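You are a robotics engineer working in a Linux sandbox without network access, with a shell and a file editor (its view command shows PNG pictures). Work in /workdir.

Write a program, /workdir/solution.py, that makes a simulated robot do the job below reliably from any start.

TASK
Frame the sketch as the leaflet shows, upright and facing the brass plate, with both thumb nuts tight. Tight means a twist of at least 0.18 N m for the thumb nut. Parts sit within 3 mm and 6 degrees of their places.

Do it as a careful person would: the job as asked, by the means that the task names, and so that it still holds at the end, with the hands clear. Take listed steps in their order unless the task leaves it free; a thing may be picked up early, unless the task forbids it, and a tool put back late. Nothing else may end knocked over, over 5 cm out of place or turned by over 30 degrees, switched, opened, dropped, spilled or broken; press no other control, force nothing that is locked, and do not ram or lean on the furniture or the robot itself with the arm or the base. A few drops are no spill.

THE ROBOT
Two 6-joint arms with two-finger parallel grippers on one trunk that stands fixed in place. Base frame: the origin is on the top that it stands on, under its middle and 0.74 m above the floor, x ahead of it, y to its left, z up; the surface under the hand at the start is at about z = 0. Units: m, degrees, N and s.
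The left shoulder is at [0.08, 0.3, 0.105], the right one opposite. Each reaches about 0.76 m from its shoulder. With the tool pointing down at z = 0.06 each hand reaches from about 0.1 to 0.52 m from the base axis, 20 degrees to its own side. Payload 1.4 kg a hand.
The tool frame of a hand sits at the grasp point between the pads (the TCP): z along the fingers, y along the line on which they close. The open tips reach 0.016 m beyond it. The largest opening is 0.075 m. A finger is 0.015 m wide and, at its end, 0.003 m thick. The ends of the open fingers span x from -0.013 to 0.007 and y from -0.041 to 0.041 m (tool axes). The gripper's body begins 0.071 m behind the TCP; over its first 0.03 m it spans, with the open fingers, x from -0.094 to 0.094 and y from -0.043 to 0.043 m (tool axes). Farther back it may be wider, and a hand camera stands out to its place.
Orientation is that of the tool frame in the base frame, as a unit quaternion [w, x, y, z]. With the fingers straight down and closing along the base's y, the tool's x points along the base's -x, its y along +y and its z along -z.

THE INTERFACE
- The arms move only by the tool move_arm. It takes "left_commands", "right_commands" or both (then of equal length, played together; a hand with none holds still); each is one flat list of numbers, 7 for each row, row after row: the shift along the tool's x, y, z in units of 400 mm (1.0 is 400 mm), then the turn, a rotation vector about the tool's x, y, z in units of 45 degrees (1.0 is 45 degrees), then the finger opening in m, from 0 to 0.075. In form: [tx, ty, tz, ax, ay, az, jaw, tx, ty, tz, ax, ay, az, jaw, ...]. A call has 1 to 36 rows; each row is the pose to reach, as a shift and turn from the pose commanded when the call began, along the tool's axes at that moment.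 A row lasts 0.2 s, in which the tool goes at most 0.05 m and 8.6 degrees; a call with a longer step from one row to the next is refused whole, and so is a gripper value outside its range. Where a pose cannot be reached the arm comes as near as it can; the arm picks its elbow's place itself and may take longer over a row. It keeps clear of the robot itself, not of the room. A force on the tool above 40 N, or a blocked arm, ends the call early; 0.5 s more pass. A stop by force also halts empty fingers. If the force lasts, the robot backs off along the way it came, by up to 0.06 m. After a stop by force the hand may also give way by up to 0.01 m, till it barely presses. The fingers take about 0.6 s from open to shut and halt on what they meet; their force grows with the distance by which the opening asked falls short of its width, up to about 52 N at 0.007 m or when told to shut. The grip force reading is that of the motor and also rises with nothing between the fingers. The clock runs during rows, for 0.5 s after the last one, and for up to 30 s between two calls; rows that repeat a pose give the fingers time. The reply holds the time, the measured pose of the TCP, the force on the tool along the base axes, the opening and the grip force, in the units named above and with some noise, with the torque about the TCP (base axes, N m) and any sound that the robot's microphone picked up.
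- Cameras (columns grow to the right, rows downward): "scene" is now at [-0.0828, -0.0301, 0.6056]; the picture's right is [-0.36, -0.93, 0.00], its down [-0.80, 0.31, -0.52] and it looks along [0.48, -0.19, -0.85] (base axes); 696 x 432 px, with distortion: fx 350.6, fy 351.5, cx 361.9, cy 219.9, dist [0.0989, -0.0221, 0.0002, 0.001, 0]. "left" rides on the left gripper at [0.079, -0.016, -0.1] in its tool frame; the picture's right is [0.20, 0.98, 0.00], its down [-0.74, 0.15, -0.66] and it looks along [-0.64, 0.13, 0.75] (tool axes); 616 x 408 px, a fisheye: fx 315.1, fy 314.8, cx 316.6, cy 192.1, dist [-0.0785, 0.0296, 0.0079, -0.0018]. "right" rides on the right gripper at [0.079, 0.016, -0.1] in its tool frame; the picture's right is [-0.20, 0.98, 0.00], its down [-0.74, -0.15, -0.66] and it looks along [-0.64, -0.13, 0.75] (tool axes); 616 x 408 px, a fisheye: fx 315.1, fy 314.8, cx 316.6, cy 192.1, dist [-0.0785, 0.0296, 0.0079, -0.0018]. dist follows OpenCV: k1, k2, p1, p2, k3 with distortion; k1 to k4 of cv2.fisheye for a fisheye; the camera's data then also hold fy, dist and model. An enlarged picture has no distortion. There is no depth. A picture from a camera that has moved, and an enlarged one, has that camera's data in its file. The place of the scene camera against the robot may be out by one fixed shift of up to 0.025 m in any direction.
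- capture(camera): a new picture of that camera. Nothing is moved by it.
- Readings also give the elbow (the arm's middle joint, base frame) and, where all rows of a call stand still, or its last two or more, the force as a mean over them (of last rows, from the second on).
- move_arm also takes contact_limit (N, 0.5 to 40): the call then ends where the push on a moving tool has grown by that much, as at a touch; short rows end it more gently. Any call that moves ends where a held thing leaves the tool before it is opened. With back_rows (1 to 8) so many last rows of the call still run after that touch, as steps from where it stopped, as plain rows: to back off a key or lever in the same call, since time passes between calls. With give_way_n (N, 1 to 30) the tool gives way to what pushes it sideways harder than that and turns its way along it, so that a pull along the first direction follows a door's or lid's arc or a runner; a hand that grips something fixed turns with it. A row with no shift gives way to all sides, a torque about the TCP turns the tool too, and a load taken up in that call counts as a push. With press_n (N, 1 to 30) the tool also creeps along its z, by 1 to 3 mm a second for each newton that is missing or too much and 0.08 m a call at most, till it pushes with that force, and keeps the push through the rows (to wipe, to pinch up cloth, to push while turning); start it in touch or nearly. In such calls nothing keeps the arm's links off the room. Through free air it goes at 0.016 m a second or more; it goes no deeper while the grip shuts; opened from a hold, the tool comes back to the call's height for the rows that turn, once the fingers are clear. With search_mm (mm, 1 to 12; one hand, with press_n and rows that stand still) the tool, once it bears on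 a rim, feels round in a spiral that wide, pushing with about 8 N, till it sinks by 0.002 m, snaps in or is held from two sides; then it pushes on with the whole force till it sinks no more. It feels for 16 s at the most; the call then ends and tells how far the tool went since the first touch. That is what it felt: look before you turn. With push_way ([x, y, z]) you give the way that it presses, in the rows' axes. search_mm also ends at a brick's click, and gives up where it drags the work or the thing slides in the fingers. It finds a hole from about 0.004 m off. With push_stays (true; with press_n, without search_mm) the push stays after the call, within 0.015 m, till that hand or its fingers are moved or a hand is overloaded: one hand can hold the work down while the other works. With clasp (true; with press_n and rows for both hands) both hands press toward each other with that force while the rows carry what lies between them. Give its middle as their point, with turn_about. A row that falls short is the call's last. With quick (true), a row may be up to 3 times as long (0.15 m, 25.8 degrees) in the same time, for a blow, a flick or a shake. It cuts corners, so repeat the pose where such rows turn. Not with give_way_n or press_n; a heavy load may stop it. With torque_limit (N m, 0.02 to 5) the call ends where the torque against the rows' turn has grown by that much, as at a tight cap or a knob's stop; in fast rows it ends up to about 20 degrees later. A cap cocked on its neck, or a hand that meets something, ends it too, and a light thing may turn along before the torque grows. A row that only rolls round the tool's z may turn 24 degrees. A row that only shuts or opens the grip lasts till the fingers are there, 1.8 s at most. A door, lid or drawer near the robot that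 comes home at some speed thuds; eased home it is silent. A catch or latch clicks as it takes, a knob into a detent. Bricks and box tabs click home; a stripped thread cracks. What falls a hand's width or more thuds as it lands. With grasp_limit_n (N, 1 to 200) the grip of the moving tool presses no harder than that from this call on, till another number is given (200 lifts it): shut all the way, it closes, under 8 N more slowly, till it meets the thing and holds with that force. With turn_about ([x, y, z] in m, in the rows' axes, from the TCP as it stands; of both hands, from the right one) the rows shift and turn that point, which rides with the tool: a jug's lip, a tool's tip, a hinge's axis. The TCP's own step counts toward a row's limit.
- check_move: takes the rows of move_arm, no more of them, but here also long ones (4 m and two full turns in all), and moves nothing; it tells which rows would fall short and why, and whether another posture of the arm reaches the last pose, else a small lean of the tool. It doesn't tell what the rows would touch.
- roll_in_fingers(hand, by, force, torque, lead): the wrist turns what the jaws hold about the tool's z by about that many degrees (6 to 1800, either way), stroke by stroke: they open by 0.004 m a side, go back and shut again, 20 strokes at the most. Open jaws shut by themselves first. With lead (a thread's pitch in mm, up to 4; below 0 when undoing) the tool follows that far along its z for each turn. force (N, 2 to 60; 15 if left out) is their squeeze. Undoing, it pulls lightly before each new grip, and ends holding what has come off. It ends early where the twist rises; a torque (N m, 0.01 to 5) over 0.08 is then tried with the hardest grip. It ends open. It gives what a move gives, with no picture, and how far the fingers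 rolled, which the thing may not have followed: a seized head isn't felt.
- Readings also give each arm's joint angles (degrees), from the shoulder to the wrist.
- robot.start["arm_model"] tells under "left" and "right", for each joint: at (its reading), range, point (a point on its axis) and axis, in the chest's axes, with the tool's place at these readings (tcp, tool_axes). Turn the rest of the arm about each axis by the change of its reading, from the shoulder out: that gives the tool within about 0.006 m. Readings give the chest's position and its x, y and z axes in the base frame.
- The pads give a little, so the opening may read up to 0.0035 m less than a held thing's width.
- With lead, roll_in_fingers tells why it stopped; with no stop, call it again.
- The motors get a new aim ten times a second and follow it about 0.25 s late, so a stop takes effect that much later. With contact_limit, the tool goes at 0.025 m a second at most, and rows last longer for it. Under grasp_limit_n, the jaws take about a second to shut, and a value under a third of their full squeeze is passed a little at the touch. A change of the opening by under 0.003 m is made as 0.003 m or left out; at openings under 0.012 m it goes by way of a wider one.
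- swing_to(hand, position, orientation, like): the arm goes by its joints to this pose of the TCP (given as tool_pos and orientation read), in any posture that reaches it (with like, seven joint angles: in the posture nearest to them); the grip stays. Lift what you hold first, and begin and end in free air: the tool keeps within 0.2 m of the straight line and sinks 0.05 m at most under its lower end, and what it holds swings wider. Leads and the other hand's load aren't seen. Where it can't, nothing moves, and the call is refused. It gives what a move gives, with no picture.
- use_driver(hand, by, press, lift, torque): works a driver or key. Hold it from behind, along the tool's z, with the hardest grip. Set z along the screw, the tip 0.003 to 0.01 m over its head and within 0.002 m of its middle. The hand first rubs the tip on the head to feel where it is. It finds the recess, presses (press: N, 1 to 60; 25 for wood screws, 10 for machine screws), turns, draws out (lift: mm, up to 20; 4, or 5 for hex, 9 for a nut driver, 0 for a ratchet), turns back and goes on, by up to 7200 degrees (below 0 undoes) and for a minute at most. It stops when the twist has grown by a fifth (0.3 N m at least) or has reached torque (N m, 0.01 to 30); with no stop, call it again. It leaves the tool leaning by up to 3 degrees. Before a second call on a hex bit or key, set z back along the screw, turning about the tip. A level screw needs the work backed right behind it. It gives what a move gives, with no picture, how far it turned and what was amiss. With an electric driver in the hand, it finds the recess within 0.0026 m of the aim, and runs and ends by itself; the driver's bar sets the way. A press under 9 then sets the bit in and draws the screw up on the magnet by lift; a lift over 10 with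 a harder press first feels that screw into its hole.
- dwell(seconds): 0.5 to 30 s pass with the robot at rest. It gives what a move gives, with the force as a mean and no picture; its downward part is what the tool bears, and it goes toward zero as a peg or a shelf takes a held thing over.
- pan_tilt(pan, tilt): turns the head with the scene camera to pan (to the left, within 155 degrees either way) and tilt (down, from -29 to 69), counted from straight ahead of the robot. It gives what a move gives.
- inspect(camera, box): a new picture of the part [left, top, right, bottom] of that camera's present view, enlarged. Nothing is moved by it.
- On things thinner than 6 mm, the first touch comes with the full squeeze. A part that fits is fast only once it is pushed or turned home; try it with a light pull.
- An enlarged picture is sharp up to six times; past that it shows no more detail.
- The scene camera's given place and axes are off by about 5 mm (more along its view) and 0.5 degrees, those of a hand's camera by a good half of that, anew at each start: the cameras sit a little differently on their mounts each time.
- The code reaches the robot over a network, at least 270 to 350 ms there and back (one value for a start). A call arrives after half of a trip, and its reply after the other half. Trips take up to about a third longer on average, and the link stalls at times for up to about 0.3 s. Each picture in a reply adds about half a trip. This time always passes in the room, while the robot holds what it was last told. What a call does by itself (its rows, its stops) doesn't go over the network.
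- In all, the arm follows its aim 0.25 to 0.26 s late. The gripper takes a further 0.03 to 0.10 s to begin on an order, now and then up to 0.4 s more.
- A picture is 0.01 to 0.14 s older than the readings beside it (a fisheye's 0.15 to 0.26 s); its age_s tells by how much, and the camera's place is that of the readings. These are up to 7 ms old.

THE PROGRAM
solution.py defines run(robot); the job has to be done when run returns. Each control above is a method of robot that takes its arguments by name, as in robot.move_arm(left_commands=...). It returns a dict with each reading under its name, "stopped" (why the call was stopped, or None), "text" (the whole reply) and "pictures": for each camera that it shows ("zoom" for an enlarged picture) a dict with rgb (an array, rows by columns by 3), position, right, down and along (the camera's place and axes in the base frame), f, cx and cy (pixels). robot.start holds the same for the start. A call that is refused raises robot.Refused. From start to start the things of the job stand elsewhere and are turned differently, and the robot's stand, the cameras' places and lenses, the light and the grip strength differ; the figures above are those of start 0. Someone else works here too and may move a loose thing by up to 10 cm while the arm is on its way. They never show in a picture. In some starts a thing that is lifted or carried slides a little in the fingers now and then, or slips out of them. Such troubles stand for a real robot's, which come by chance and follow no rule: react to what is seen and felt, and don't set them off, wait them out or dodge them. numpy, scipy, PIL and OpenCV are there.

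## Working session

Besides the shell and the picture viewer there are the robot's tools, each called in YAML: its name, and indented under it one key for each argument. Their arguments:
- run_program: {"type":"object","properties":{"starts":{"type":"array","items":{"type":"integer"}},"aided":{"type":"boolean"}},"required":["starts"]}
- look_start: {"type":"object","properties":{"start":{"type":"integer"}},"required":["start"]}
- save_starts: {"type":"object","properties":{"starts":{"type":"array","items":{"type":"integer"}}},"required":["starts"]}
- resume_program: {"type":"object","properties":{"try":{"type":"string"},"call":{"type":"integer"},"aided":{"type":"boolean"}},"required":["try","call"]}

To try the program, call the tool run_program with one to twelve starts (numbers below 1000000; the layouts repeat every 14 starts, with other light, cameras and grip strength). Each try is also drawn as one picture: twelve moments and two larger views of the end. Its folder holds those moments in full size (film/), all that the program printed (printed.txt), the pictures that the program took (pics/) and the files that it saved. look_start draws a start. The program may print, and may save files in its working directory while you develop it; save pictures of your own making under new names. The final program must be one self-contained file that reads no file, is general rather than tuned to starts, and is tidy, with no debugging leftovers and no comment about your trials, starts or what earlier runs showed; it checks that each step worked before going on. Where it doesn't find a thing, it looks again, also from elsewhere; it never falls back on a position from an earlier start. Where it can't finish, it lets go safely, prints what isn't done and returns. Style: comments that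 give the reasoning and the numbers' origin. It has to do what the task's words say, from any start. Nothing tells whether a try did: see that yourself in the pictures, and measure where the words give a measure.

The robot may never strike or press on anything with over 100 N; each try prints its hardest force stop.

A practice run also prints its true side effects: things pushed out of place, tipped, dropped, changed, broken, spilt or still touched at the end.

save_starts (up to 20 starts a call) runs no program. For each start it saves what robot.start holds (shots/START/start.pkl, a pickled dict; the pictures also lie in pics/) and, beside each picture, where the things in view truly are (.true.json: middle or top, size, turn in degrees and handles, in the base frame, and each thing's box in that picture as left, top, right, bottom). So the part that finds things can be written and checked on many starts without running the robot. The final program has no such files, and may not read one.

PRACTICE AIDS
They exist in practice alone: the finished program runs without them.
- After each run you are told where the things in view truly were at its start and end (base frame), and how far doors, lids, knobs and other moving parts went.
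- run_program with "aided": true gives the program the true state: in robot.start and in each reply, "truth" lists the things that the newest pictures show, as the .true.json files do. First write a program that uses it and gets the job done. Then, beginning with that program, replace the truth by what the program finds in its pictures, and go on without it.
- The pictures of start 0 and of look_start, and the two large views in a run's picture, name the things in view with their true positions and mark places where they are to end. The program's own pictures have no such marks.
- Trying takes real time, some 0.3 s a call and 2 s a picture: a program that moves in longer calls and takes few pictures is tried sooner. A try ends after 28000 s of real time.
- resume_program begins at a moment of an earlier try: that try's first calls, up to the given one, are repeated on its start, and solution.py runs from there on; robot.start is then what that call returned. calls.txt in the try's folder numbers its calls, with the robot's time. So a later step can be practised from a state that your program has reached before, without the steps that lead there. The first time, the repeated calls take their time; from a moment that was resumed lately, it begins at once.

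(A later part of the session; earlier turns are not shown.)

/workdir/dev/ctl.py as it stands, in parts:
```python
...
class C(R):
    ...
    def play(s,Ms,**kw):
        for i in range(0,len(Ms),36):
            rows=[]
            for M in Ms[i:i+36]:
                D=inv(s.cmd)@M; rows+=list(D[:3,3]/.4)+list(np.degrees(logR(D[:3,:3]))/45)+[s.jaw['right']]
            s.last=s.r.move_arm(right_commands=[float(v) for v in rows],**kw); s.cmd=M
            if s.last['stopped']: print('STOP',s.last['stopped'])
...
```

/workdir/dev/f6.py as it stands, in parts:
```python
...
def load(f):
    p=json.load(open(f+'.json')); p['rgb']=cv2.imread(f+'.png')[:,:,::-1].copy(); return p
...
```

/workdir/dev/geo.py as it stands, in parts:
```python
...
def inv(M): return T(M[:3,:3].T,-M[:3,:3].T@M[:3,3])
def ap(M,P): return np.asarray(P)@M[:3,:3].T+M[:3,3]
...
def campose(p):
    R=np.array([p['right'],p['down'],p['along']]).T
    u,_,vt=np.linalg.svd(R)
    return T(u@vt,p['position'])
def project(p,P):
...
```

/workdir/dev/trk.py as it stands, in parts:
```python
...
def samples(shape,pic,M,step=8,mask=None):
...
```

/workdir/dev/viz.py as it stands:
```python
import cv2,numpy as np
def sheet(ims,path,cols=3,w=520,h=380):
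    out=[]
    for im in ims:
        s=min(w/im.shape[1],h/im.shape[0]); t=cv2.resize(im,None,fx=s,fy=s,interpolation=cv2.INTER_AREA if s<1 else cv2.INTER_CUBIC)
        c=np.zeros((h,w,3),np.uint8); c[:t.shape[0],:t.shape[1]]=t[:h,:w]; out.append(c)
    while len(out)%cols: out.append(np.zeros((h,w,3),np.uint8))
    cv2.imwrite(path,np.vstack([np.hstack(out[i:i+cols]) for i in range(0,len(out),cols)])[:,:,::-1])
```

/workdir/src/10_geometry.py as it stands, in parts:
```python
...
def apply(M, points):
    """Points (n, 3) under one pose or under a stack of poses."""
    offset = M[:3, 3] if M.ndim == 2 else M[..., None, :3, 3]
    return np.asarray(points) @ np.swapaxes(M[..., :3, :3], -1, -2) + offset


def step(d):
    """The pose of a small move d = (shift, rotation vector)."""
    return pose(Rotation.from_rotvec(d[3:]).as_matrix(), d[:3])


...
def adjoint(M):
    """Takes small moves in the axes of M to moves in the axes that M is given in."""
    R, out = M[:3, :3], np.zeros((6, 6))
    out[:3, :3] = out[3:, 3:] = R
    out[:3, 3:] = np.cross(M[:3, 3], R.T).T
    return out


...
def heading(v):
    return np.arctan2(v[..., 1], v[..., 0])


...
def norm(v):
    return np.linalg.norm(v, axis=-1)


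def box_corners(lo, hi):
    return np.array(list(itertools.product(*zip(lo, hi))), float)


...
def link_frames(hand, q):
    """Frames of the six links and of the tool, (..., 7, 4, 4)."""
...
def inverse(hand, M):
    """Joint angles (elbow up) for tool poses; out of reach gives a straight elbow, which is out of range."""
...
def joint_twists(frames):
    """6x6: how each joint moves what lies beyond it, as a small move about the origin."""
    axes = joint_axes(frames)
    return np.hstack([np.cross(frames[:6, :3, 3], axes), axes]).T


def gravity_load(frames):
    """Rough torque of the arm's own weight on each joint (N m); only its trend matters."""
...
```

View /tmp/a.png

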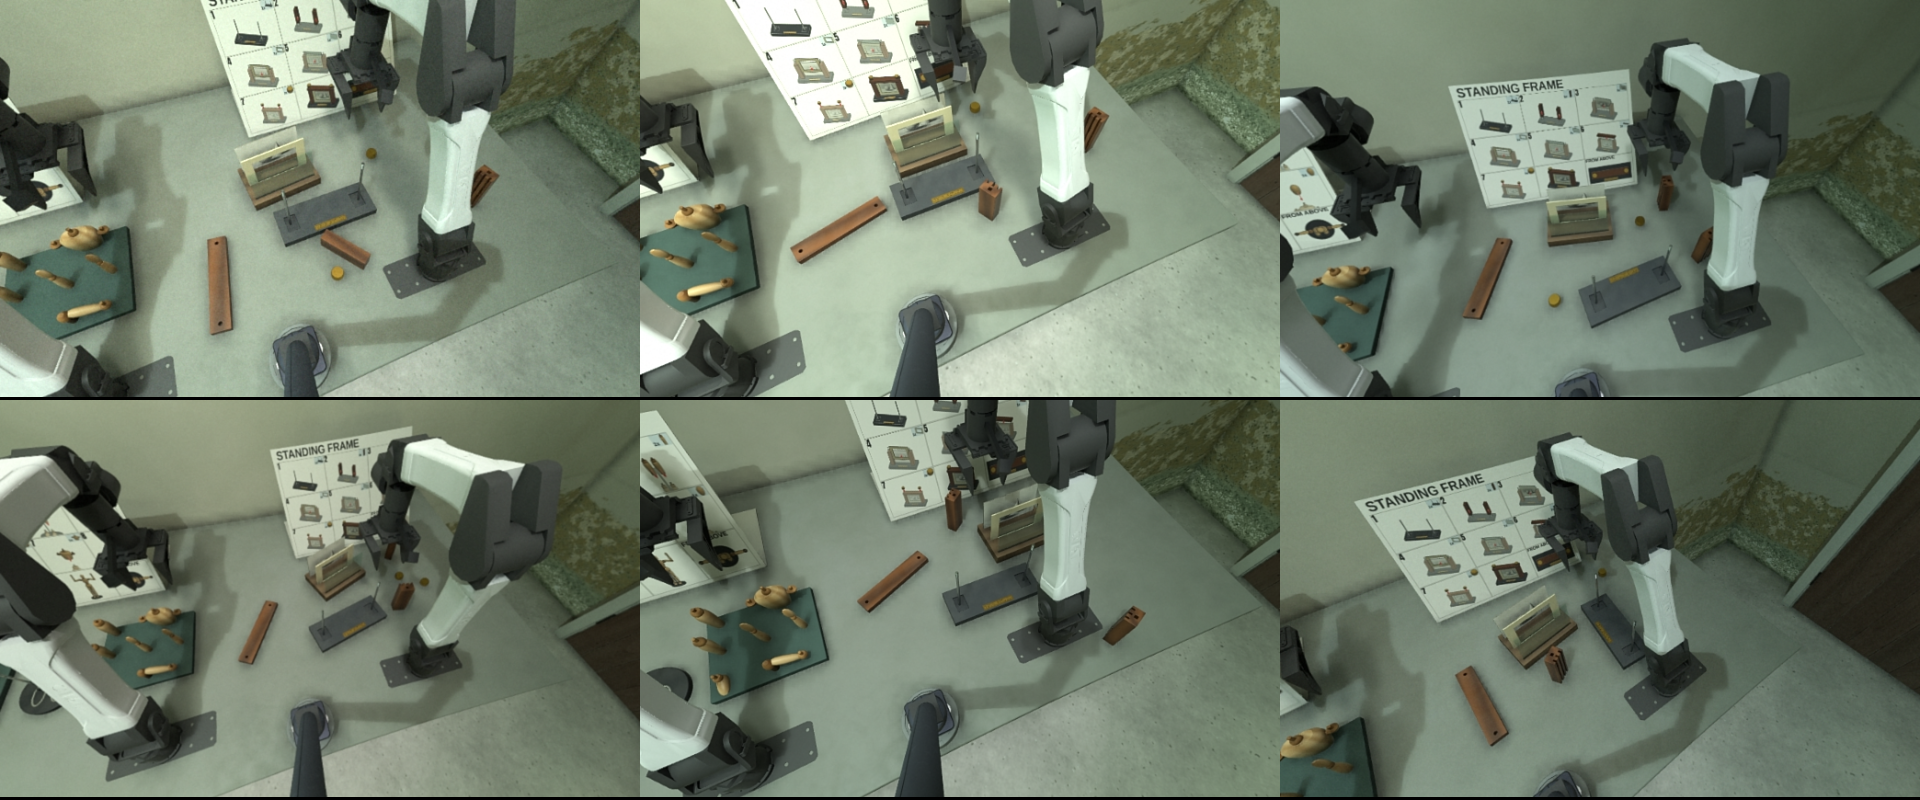

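View /tmp/b.png

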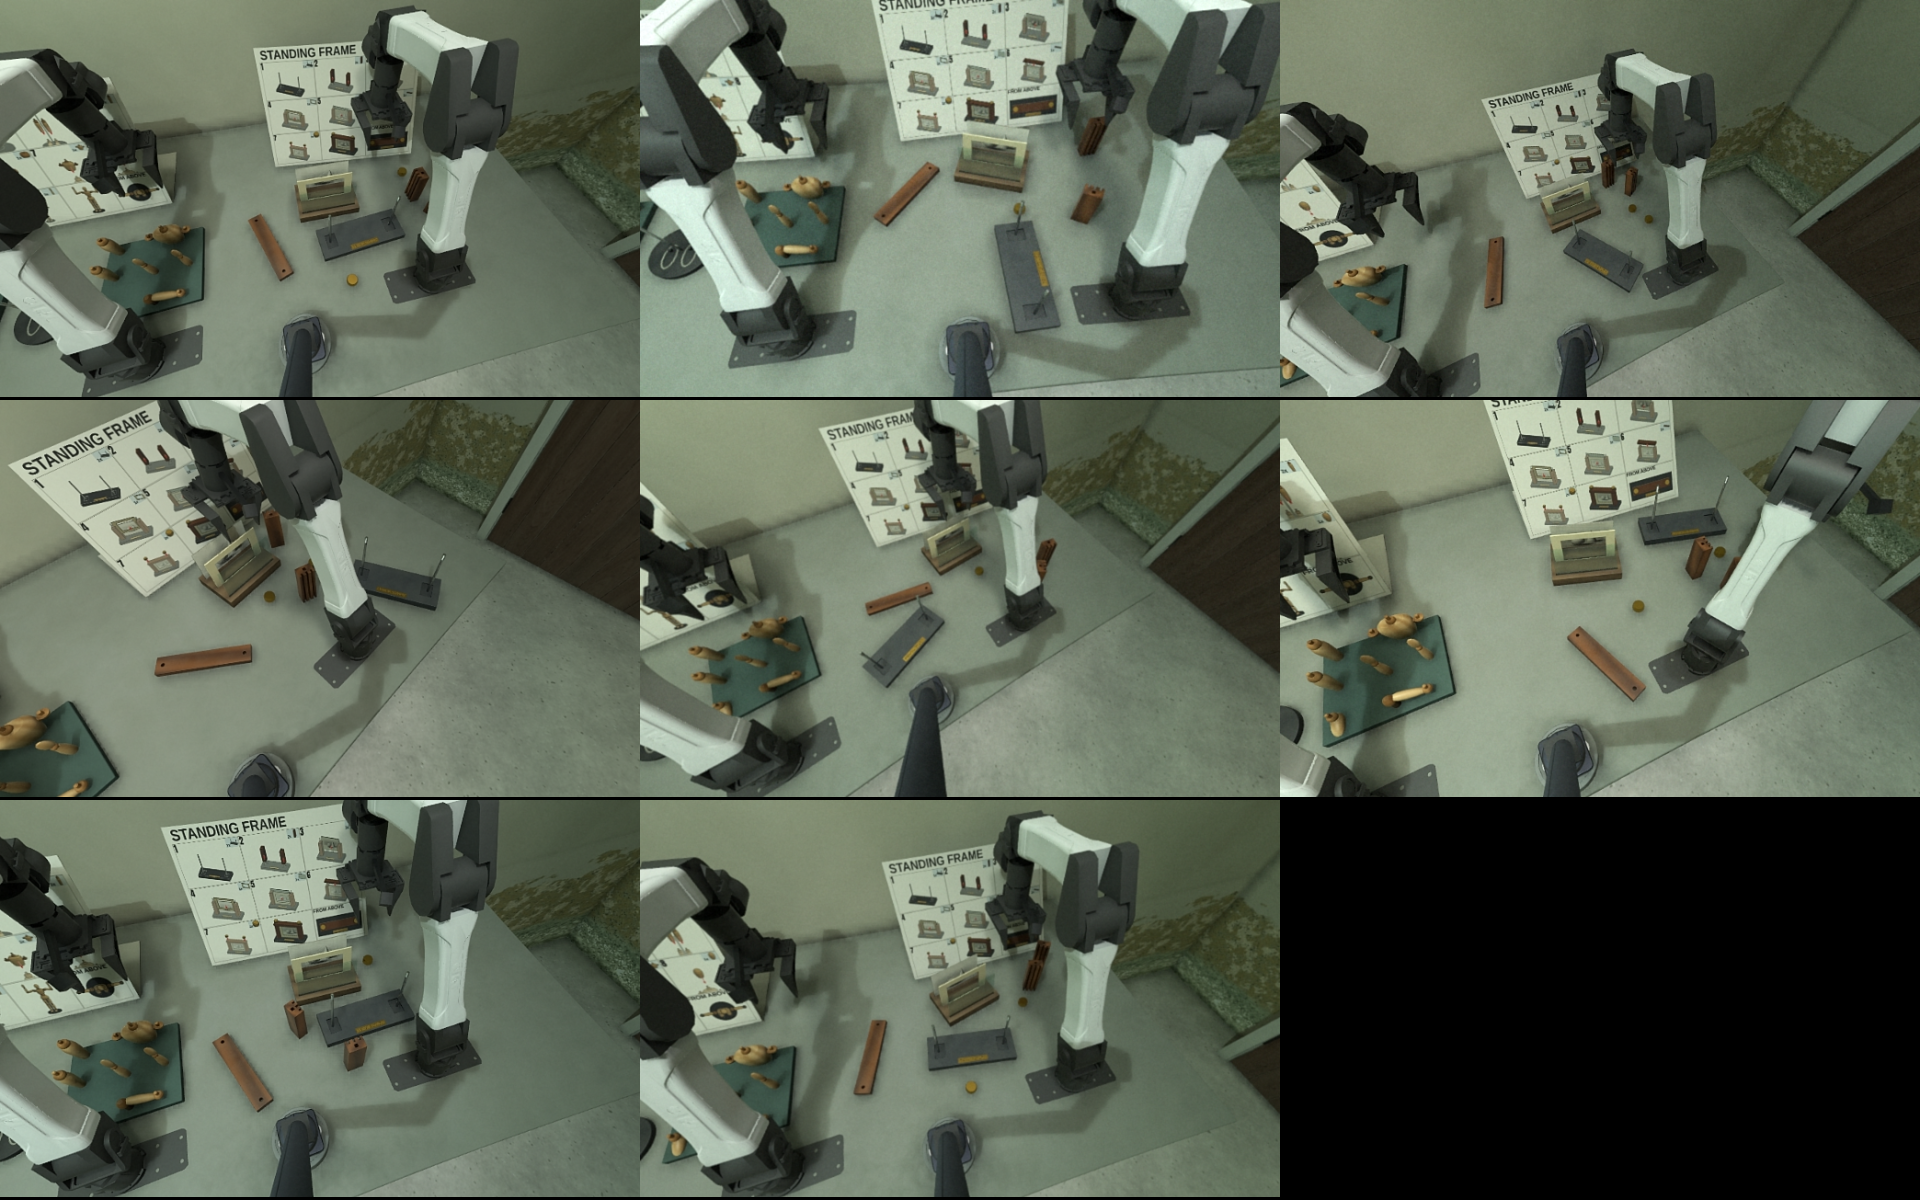

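```bash
cd /workdir; python -c "
import pickle
L=pickle.load(open('runs/004_start0/log.pkl','rb'))
print(len(L),[(l['cam'],l['tag']) for l in L[:8]])
for l in L[:4]: print({k:v for k,v in l['pic'].items() if k!='rgb'},l['pic']['rgb'].shape,l['box'])
print(L[3]['read'])
s=pickle.load(open('shots/3/start.pkl','rb')); print(s.keys()); print({k:v for k,v in s['pictures']['left'].items() if k!='rgb'})
for r in ('005_start12','006_start12'):
    L=pickle.load(open(f'runs/{r}/log.pkl','rb')); print([(l['cam'][0],l['tag']) for l in L])
"; cat dev/k2.py | head -40; python -c "import numpy,scipy,cv2;print(numpy.__version__,scipy.__version__,cv2.__version__)"
```

```text
60 [('right', 'base'), ('right', 'basez'), ('right', 'base'), ('right', 'basez'), ('right', 'base'), ('right', 'basez'), ('right', 'base'), ('right', 'basez')]
{'position': array([ 0.1952, -0.3076,  0.2654]), 'right': array([-0.9462,  0.3013, -0.1182]), 'down': array([0.0778, 0.566 , 0.8207]), 'along': array([ 0.3141,  0.7674, -0.559 ]), 'f': 315.1, 'cx': 316.6, 'cy': 192.1, 'fy': 314.8, 'dist': array([-0.0785,  0.0296,  0.0079, -0.0018]), 'model': 'fisheye', 'age_s': 0.205} (408, 616, 3) None
{'position': array([ 0.1952, -0.3076,  0.2653]), 'right': array([-0.9462,  0.3012, -0.1181]), 'down': array([0.0779, 0.5661, 0.8206]), 'along': array([ 0.314 ,  0.7674, -0.5591]), 'f': 579.6, 'cx': 333.6, 'cy': 455.8, 'age_s': 0.219} (616, 616, 3) [np.float64(191.7244243646453), np.float64(0.0), np.float64(423.4561917368665), np.float64(271.2707717304986)]
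{'position': array([ 0.2223, -0.3543,  0.2555]), 'right': array([-0.9756,  0.16  , -0.1507]), 'down': array([-0.0569,  0.4784,  0.8763]), 'along': array([ 0.2123,  0.8634, -0.4576]), 'f': 315.1, 'cx': 316.6, 'cy': 192.1, 'fy': 314.8, 'dist': array([-0.0785,  0.0296,  0.0079, -0.0018]), 'model': 'fisheye', 'age_s': 0.207} (408, 616, 3) None
{'position': array([ 0.2223, -0.3543,  0.2555]), 'right': array([-0.9756,  0.16  , -0.1506]), 'down': array([-0.0568,  0.4785,  0.8763]), 'along': array([ 0.2122,  0.8634, -0.4576]), 'f': 614.5, 'cx': 262.0, 'cy': 473.4, 'age_s': 0.224} (616, 616, 3) [np.float64(242.06427642434215), np.float64(0.0), np.float64(426.87203136601613), np.float64(260.67025043670736)]
{'stopped': None, 'time_s': 8.3, 'left_tool_pos': [0.3972, 0.2941, 0.1163], 'left_orientation': [-0.007, -0.003, 1.0, -0.006], 'left_contact_force': [0.2, -0.1, 0.3], 'left_mean force': [-0.22, -0.12, -0.04], 'left_torque': [0.01, 0.02, 0.03], 'left_width': 0.0751, 'left_grasp_force': 0.0, 'left_joint angles': [0.5, 25.3, 0.0, 75.7, 79.8, 89.3, 0.8], 'left_elbow': [0.1929, 0.299, 0.3442], 'right_tool_pos': [0.2501, -0.2458, 0.1919], 'right_orientation': [-0.195, 0.716, -0.669, -0.043], 'right_contact_force': [0.8, 0.6, 0.6], 'right_mean force': [0.79, 0.32, 1.25], 'right_torque': [-0.03, -0.04, -0.06], 'right_width': 0.0751, 'right_grasp_force': 0.1, 'right_joint angles': [14.5, -26.9, 0.0, 109.8, 80.3, 73.9, -77.1], 'right_elbow': [-0.0359, -0.3251, 0.3411], 'chest position': [0.0, 0.0001, 0.105], 'chest axes': [[1.0, 0.0, 0.0], [0.0, 1.0, 0.0], [0.0, 0.0, 1.0]], 'head pan, tilt': [-21.3, 58.7]}
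dict_keys(['stopped', 'text', 'time_s', 'left_tool_pos', 'left_orientation', 'left_contact_force', 'left_torque', 'left_width', 'left_grasp_force', 'left_joint angles', 'left_elbow', 'right_tool_pos', 'right_orientation', 'right_contact_force', 'right_torque', 'right_width', 'right_grasp_force', 'right_joint angles', 'right_elbow', 'chest position', 'chest axes', 'head pan, tilt', 'pictures', 'arm_model'])
{'position': array([0.3199, 0.278 , 0.2287]), 'right': array([-0.2058,  0.9786, -0.0084]), 'down': array([0.7471, 0.1626, 0.6445]), 'along': array([ 0.6321,  0.1263, -0.7645]), 'f': 315.1, 'cx': 316.6, 'cy': 192.1, 'fy': 314.8, 'dist': array([-0.0785,  0.0296,  0.0079, -0.0018]), 'model': 'fisheye', 'age_s': 0.238}
[('r', 'rod'), ('r', 'rodz'), ('r', 'rod'), ('r', 'rodz'), ('r', 'pocket'), ('r', 'pocketz'), ('r', 'rack'), ('r', 'rackz'), ('r', 'rack'), ('r', 'rackz'), ('r', 'rack'), ('r', 'rackz'), ('r', 'nut'), ('r', 'nutz'), ('r', 'nut'), ('r', 'nutz'), ('r', 'nut'), ('r', 'nutz'), ('r', 'nut'), ('r', 'nutz'), ('r', 'nut'), ('r', 'nutz'), ('r', 'rail'), ('r', 'railz'), ('r', 'rail'), ('r', 'railz')]
[('s', 'sidez'), ('s', 'sidez'), ('r', 'side'), ('r', 'sidez'), ('r', 'side'), ('r', 'sidez'), ('r', 'side'), ('r', 'sidez'), ('r', 'side2'), ('r', 'side2z'), ('r', 'side2'), ('r', 'side2z'), ('s', 'gs'), ('l', 'gl'), ('r', 'self'), ('s', 'gs'), ('l', 'gl'), ('r', 'self'), ('s', 'gs'), ('l', 'gl'), ('r', 'self'), ('s', 'gs'), ('l', 'gl'), ('r', 'self'), ('s', 'gs'), ('l', 'gl'), ('r', 'self')]
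import sys; sys.path.insert(0,'dev')
from geo import *; import json, itertools
np.set_printoptions(suppress=True,linewidth=200,precision=0)
LO=np.array([-148,-88,2,-88,-88,-118]); HI=np.array([173,118,175,88,88,118])
def ik(M,h):
    R=M[:3,:3]; W=ap(M,[-.044,0,-.1663])-[.06,.3 if h=='left' else -.3,.105]
    q1=np.degrees(np.arctan2(W[1],W[0])); Q=rz(-q1)@R
    b=np.arcsin(-Q[1,2]); f=np.arctan2(Q[0,2],Q[2,2])%(2*np.pi); g=np.arctan2(Q[1,0],Q[1,1])
    r=np.hypot(W[0],W[1])-.02-.074*np.sin(f); z=W[2]-.074*np.cos(f); l1=.264;l2=np.hypot(.245,.06)
    c=(r*r+z*z-l1*l1-l2*l2)/(2*l1*l2)
    if abs(c)>.97: return np.full(6,999.)
    e=np.arccos(c); q2=np.arctan2(r,z)-np.arctan2(l2*np.sin(e),l1+l2*c); q3=e+np.arctan2(.06,.245)
    return np.r_[q1,np.degrees([q2,q3,f-q2-q3,b,g])]
def marg(M,h): q=ik(M,h); return min((q-LO).min(),(HI-q).min())
def layout(i):
    o={}
    for c in ['scene','right','left']:
        for t in json.load(open(f'shots/{i}/pics/000_{c}.true.json'))['things']:
            k=o.setdefault(t['name'],[]); v=(tuple(t['centre']),t['yaw'])
            if v not in k: k.append(v)
    return o
if __name__=='__main__':
  for i in range(14):
    o=layout(i); (c,y),=o['frame base']; B=T(rz(y),[c[0],c[1],0])
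    print('---',i,c[:2],y)
    for h in ('right','left'):
        s=f'{h[0]} nuts '
        for g in(-1,1):
            ok=[a for a in range(0,360,10) if min(marg(B@T(rz(a)@DOWN,[g*.079,0,z]),h) for z in (.14,.16))>0]
            m=max(min(marg(B@T(rz(a)@DOWN,[g*.079,0,z]),h) for z in (.14,.16)) for a in range(0,360,10))
            s+=f'{len(ok)*10}/{m:.0f} '
        (c,y),=o['ball and cone sketch']; S=T(rz(y),[c[0],c[1],.005])
        for flip in (0,180):
            best=[]
            for a,t in itertools.product((0,180),range(-60,61,10)):
                G=T(rz(a)@ry(t)@DOWN,[0,0,.09])
                m=min([marg(S@T(None,[0,0,z])@G,h) for z in (0,.03)]+[marg(B@T(rz(flip),[0,0,z])@G,h) for z in (.02,.125)])
                if m>4: best.append((a,t))
            s+=f'| sheet{flip} '+' '.join(f'{a}:{min(t for b,t in best if b==a)}..{max(t for b,t in best if b==a)}' for a in (0,180) if any(b==a for b,t in best))
        s+=' | sides '
2.3.5 1.16.1 4.12.0
```

```bash
cd /workdir; python -c "
import sys; sys.path.insert(0,'dev')
from viz import *
import pickle
L=pickle.load(open('runs/006_start12/log.pkl','rb'))
a=[l['pic']['rgb'] for l in L if l['tag'] in('gs',)][:4]+[l['pic']['rgb'] for l in L if l['tag'] in('self',)][::4]
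L=pickle.load(open('runs/005_start12/log.pkl','rb'))
a+=[l['pic']['rgb'] for l in L if l['tag'] in('nutz',)][:3]+[l['pic']['rgb'] for l in L if l['tag'] in('rodz','rackz')][1:4]
sheet(a,'/tmp/a.png',4,480,360)
"
```

```text
(no output)
```

View /tmp/a.png

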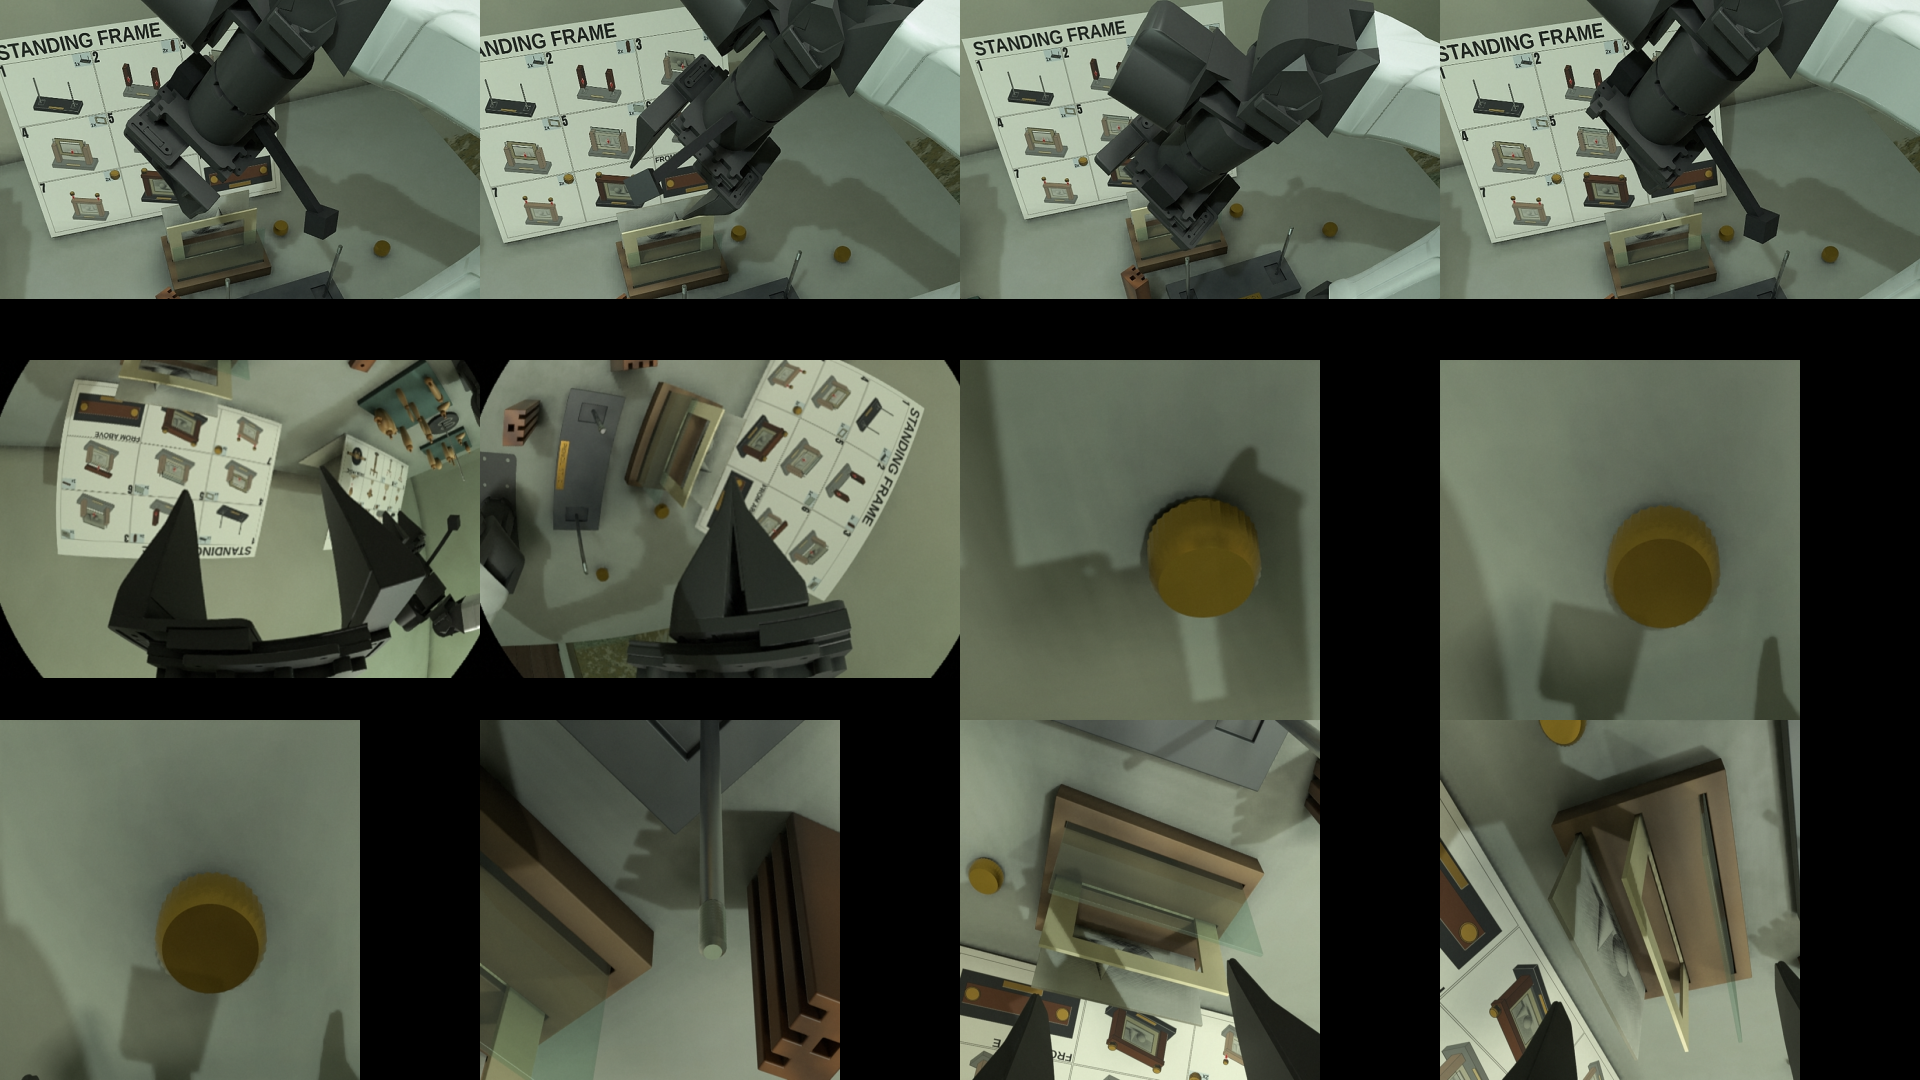

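```bash
cd /workdir; cat > src/20_shapes.py <<'EOF'
# ---------------------------------------------------------------- the parts' shapes
# Sizes in millimetres, measured from close pictures. Each part's origin is the middle of its foot.

class Shape:
    """What a part looks like (its edges, a sample every millimetre) and the boxes that it fills."""

    def __init__(self, colour):
        self.colour = colour
        self.samples = np.zeros((0, 13))   # point, direction, the two faces' normals, number of the edge
        self.rounds = []                   # upright cylinders, whose outline depends on the view
        self.boxes = []

    def add_samples(self, points, directions, one, other):
        columns = np.broadcast_arrays(np.asarray(points) * MM, directions, one, other)
        number = np.full((len(points), 1), len(self.samples))
        self.samples = np.vstack([self.samples, np.hstack([*columns, number])])

    def edge(self, a, b, one, other):
        a, b = np.array(a, float), np.array(b, float)
        n = max(1, round(norm(b - a)))
        self.add_samples(a + np.outer((np.arange(n) + 0.5) / n, b - a), (b - a) / norm(b - a), one, other)

    def line_loop(self, corners, normal):
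        for a, b in zip(corners, corners[1:] + corners[:1]):
            self.edge(a, b, normal, normal)

    def rectangle(self, x0, x1, y0, y1, z, normal=EZ):
        self.line_loop([(x0, y0, z), (x1, y0, z), (x1, y1, z), (x0, y1, z)], normal)

    def circle(self, x, radius, z, normal=EZ, rim=False):
        for quarter in range(4):
            n = int(np.ceil(radius * np.pi / 2))
            angle = (quarter + (np.arange(n) + 0.5) / n) * np.pi / 2
            out = np.c_[np.cos(angle), np.sin(angle), np.zeros(n)]
            self.add_samples((x, 0, z) + radius * out, np.cross(EZ, out), normal, out if rim else normal)

    def prism(self, outline, height):
        """The outline runs anticlockwise. Inside corners lie in the dark and are left out."""
        corners = np.c_[outline, np.zeros(len(outline))]
        runs = np.roll(corners, -1, 0) - corners
        normals = np.cross(runs / norm(runs)[:, None], EZ)
        for i, (a, run) in enumerate(zip(corners, runs)):
            self.edge(a, a + run, normals[i], -EZ)
            self.edge(a + height * EZ, a + run + height * EZ, normals[i], EZ)
            if np.cross(normals[i - 1], normals[i])[2] > 0:
                self.edge(a, a + height * EZ, normals[i - 1], normals[i])

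    def fill(self, lo, hi):
        self.boxes.append(np.array([lo, hi], float) * MM)

    def block(self, length, width, height):
        x, y = length / 2, width / 2
        self.prism([(-x, -y), (x, -y), (x, y), (-x, y)], height)
        self.size = np.array([length, width, height]) * MM

    def edges_from(self, eye):
        """The samples on edges that face the eye, which is given in the part's axes."""
        towards = eye - self.samples[:, :3]
        facing = np.maximum((towards * self.samples[:, 6:9]).sum(1), (towards * self.samples[:, 9:12]).sum(1))
        found = [self.samples[facing > 0]]
        for x, radius, z0, z1 in self.rounds:
            away = eye[:2] - (x * MM, 0)
            for side in (-1, 1):
                angle = heading(away) + side * np.arccos(min(1, radius * MM / norm(away)))
                outline = np.zeros((round(z1 - z0), 13))
                outline[:, :2] = np.array([x + radius * np.cos(angle), radius * np.sin(angle)]) * MM
                outline[:, 2] = (z0 + 0.5 + np.arange(len(outline))) * MM
                outline[:, 5], outline[:, 12] = 1, -len(found)
                found.append(outline)
        return np.vstack(found)


ROD_X, ROD_TOP = 79 * MM, 145 * MM
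BASE_TOP, POCKET_FLOOR, SIDE_TOP = 18 * MM, 15 * MM, 117 * MM
HOLE_X = 3 * MM            # a side's hole lies this far behind its middle
GROOVE_PITCH = 11.2 * MM
SLOT_PITCH, SLOT_FLOOR = 40 * MM, 5 * MM


def base_shape():
    """The brass plate marks the front, which is toward -y."""
    shape = Shape("slate")
    shape.block(210, 80, 17.7)
    shape.fill((-105, -40, 0), (105, 40, 17.7))
    shape.rectangle(-35, 35, -37, -25, 18.2)
    for side in (-1, 1):
        shape.rectangle(side * 63, side * 89, -19, 19, 17.7)
        shape.rounds.append((side * 79, 2.7, 22, 125))
        shape.circle(side * 79, 1.9, 145)
        shape.fill((side * 79 - 2.1, -2.1, 18), (side * 79 + 2.1, 2.1, 144))
    return shape


def side_shape():
    """The three grooves are on the face toward -x."""
    shape = Shape("wood")
    outline = [(12, -18), (12, 18), (-12, 18)]
    for y in (11.2, 0, -11.2):
        outline += [(-12, y + 2.4), (-5, y + 2.4), (-5, y - 2.4), (-12, y - 2.4)]
    shape.prism(outline + [(-12, -18)], 102)
    shape.size = np.array([24, 36, 102]) * MM
    shape.rectangle(-0.65, 6.65, -3.65, 3.65, 102)
    shape.rectangle(-0.65, 6.65, -3.65, 3.65, 0, -EZ)
    shape.fill((-5, -18, 0), (12, 18, 102))
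    for y0, y1 in ((-18, -13.6), (-8.8, -2.4), (2.4, 8.8), (13.6, 18)):
        shape.fill((-12, y0, 0), (-4, y1, 102))
    return shape


def rail_shape():
    shape = Shape("wood")
    shape.block(184, 36, 14)
    shape.fill((-92, -18, 0), (92, 18, 14))
    for x in (-79, 79):
        shape.circle(x, 4, 14)
        shape.circle(x, 4, 0, -EZ)
    return shape


def rack_shape():
    shape = Shape("wood")
    shape.block(160, 110, 24)
    shape.fill((-80, -55, 0), (80, 55, 24))
    for y in (-40, 0, 40):
        shape.rectangle(-71.5, 71.5, y - 2.4, y + 2.4, 24)
    return shape


def sheet_shape(colour, window=False):
    shape = Shape(colour)
    shape.block(140, 2.9, 96)
    strips = [(-70, 70, 0, 96)]
    if window:
        strips = [(-70, -50, 0, 96), (50, 70, 0, 96), (-70, 70, 0, 14), (-70, 70, 82, 96)]
        for side in (-1, 1):
            shape.line_loop([(x, side * 1.45, z) for x, z in ((-50, 14), (50, 14), (50, 82), (-50, 82))], side * EY)
    for x0, x1, z0, z1 in strips:
        shape.fill((x0, -1.45, z0), (x1, 1.45, z1))
    return shape


def nut_shape():
    shape = Shape("brass")
    shape.size = np.array([26, 26, 18]) * MM
    shape.circle(0, 11, 18, rim=True)
    shape.circle(0, 12.8, 0, -EZ, rim=True)
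    shape.rounds.append((0, 12.8, 1, 15))
    shape.fill((-10, -10, 0), (10, 10, 18))
    return shape
EOF
cat > src/30_belief.py <<'EOF'
# ---------------------------------------------------------------- what is where
# The readings are several degrees and millimetres off, and the parts fit within one millimetre.
# So one Kalman filter holds the errors of arms and cameras together with the parts' poses.
# Everything that has a pose is a node: locate() gives that pose and how it moves with the state.

def spread(shift_mm, turn_deg):
    """Six standard deviations for a pose."""
    return np.r_[np.broadcast_to(shift_mm, 3) * MM, np.broadcast_to(turn_deg, 3) * DEG]


class Belief:
    def __init__(self):
        self.x, self.P = np.zeros(0), np.zeros((0, 0))

    def add(self, sigmas):
        block = slice(len(self.x), len(self.x) + len(sigmas))
        self.x, self.P = np.pad(self.x, (0, len(sigmas))), np.pad(self.P, (0, len(sigmas)))
        self.loosen(block, sigmas)
        return block

    def loosen(self, block, sigmas):
        self.P[block, block] += np.diag(np.square(sigmas))

    def fade(self, block, keep, sigmas):
        """Keeps that share of what is known of the block and draws the rest anew."""
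        keep = np.broadcast_to(keep, len(sigmas))
        self.x[block] *= keep
        self.P[block] *= keep[:, None]
        self.P[:, block] *= keep
        self.loosen(block, sigmas * np.sqrt(1 - keep ** 2))

    def update(self, node, viewer, misfit):
        """misfit(pose of node as viewer sees it) gives residuals of unit spread and their slopes."""
        prior = self.x.copy()
        for _ in range(3):
            M, H = relation(node, viewer)
            residuals, slopes = misfit(M)
            weight = slopes.T @ slopes
            gain = self.P @ H.T @ np.linalg.inv(np.eye(6) + weight @ H @ self.P @ H.T)
            self.x = prior + gain @ (weight @ H @ (self.x - prior) - slopes.T @ residuals)
        self.P -= gain @ weight @ H @ self.P
        self.P = (self.P + self.P.T) / 2


def relation(node, viewer):
    """The node's pose in the viewer's axes, and how the state moves it along its own axes."""
    (M, J), (V, K) = node.locate(), viewer.locate()
    return inv(V) @ M, adjoint(inv(M)) @ (J - K)


class Node:
    """Something that rides on a parent node. The table is the node without a parent."""

    def __init__(self, belief, parent=None, local=np.eye(4), sigmas=np.zeros(6)):
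        self.belief, self.parent, self.local = belief, parent, local
        self.block = belief.add(sigmas)

    def locate(self):
        if self.parent is None:
            return np.eye(4), np.zeros((6, len(self.belief.x)))
        M, J = self.parent.locate()
        M = M @ self.local @ step(self.belief.x[self.block])
        J[:, self.block] += adjoint(M)
        return M, J

    @property
    def pose(self):
        return self.locate()[0]

    def seen_from(self, viewer):
        return inv(viewer.pose) @ self.pose

    def doubt(self, viewer):
        """Covariance of the pose relative to the viewer, along the node's own axes."""
        H = relation(self, viewer)[1]
        return H @ self.belief.P @ H.T

    def put(self, parent, local, sigmas):
        """Starts anew from a guess."""
        self.parent, self.local = parent, local
        self.belief.fade(self.block, 0.0, sigmas)

    def hand_to(self, parent):
        """Rides on another parent from now on, without moving."""
        belief = self.belief
        self.local, H = relation(self, parent)
        self.parent = parent
        belief.x[self.block] = 0
        belief.P[self.block] = H @ belief.P
        belief.P[:, self.block] = belief.P @ H.T

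    def loosen(self, sigmas):
        self.belief.loosen(self.block, sigmas)


class Tool(Node):
    """The true tool frame: each joint is off by a constant, by sag under load and by its play."""
    PLAY = np.full(6, 0.1 * DEG)

    def __init__(self, belief, hand):
        self.belief, self.hand = belief, hand
        self.q, self.width = None, 0.075
        self.foot = belief.add(spread(12, 0.2))
        self.offset = belief.add(np.array([1.5, 1.5, 1.5, 3, 3, 3]) * DEG)
        self.sag = belief.add(np.array([0, 0.1, 0.1, 0.3, 0.3, 0.3]) * DEG)   # per N m
        self.play = belief.add(self.PLAY)

    def read(self, q):
        if self.q is not None:
            moved = np.abs(q - self.q) / DEG
            self.belief.fade(self.play, np.exp(-moved / 2), self.PLAY)
            self.belief.loosen(self.offset, 0.005 * DEG * np.sqrt(moved))
        self.q = q

    def error(self, q):
        x = self.belief.x
        return x[self.offset] + x[self.play] + x[self.sag] * gravity_load(link_frames(self.hand, q))

    def frames(self, q):
        """The true frames of links and tool at the readings q."""
        return step(self.belief.x[self.foot]) @ link_frames(self.hand, q + self.error(q))

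    def readings_for(self, M):
        """The readings at which the tool truly has the poses M."""
        true = inverse(self.hand, inv(step(self.belief.x[self.foot])) @ M)
        return true - self.error(true - self.belief.x[self.offset])

    def locate(self):
        frames = self.frames(self.q)
        twists = joint_twists(frames)
        J = np.zeros((6, len(self.belief.x)))
        J[:, self.foot] = np.eye(6)
        J[:, self.offset] = J[:, self.play] = twists
        J[:, self.sag] = twists * gravity_load(frames)
        return frames[6], J


class Part(Node):
    def __init__(self, belief, name, shape):
        super().__init__(belief)
        self.name, self.shape = name, shape

    @property
    def found(self):
        return self.parent is not None

    def corners(self):
        half = self.shape.size / 2
        return apply(self.pose, box_corners(half * (-1, -1, 0), half * (1, 1, 2)))
EOF
python - <<'EOF'
import pickle,sys,json
sys.path.insert(0,'dev')
from geo import *; from k2 import layout
np.set_printoptions(suppress=True,linewidth=200,precision=2)
# colour statistics in scene pictures
for i in range(14):
    s=pickle.load(open(f'shots/{i}/start.pkl','rb')); p=s['pictures']['scene']; im=cv2.blur(p['rgb'].astype(np.float32),(3,3))
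    tj=json.load(open(f'shots/{i}/pics/000_scene.true.json'))['things']
    L=np.log(im+4); g=np.mgrid[.05:.4:.01,-.2:.2:.01].reshape(2,-1).T
    uv=project(p,ap(inv(campose(p)),np.c_[g,0*g[:,0]])).astype(int).clip(0,[695,431])
    t=np.median(L[uv[:,1],uv[:,0]],0); out=f'{i} table {np.exp(t).round()} '
    for n in ('frame base','top rail','thumb nut','frame side'):
        for o in tj:
            if o['name']==n:
                b=o['box']; c=np.array([(b[0]+b[2])/2,(b[1]+b[3])/2]).astype(int)
                if n=='frame base':
                    d=project(p,ap(inv(campose(p)),[o['centre'][0],o['centre'][1],.018])); c=d.astype(int)
                v=L[c[1],c[0]]-t; out+=f'|{n[-4:]} {v.mean():.2f} {v[0]-v[1]:.2f} {v[1]-v[2]:.2f} '
    print(out)
EOF
```

```text
0 table [158. 171. 150.] |base -0.53 -0.02 -0.09 |rail -0.48 0.30 0.16 | nut -0.27 0.28 0.79 | nut -0.92 0.23 0.93 |side -1.40 0.40 0.48 |side -0.49 0.39 0.20 Traceback (most recent call last):
  File "<stdin>", line 15, in <module>
KeyError: 'box'
```

```bash
cd /workdir; python - <<'EOF'
import pickle,sys,json
sys.path.insert(0,'dev')
from geo import *; from viz import *
np.set_printoptions(suppress=True,linewidth=200,precision=2)
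ims=[]
for i in (1,3,7,8,9,12):
    s=pickle.load(open(f'shots/{i}/start.pkl','rb')); p=s['pictures']['scene']; im=cv2.GaussianBlur(p['rgb'].astype(np.float32),(0,0),.8)
    L=np.log(im+6); g=np.mgrid[.05:.4:.01,-.2:.2:.01].reshape(2,-1).T
    uv=project(p,ap(inv(campose(p)),np.c_[g,0*g[:,0]])).astype(int).clip(0,[695,431])
    t=np.median(L[uv[:,1],uv[:,0]],0); L-=t
    rg=L[...,0]-L[...,1]; gb=L[...,1]-L[...,2]; l=L.mean(2)
    v=np.dstack([128+rg*300,128+l*80,128-gb*700]).clip(0,255).astype(np.uint8)
    ims.append(v); print(i,np.exp(t))
sheet(ims,'/tmp/a.png',3,640,400)
EOF
```

```text
1 [184.15 201.48 177.21]
3 [140.03 149.98 132.12]
7 [143.96 159.19 140.95]
8 [115.02 124.17 108.27]
9 [139.23 149.35 130.48]
12 [127.74 141.15 124.5 ]
```

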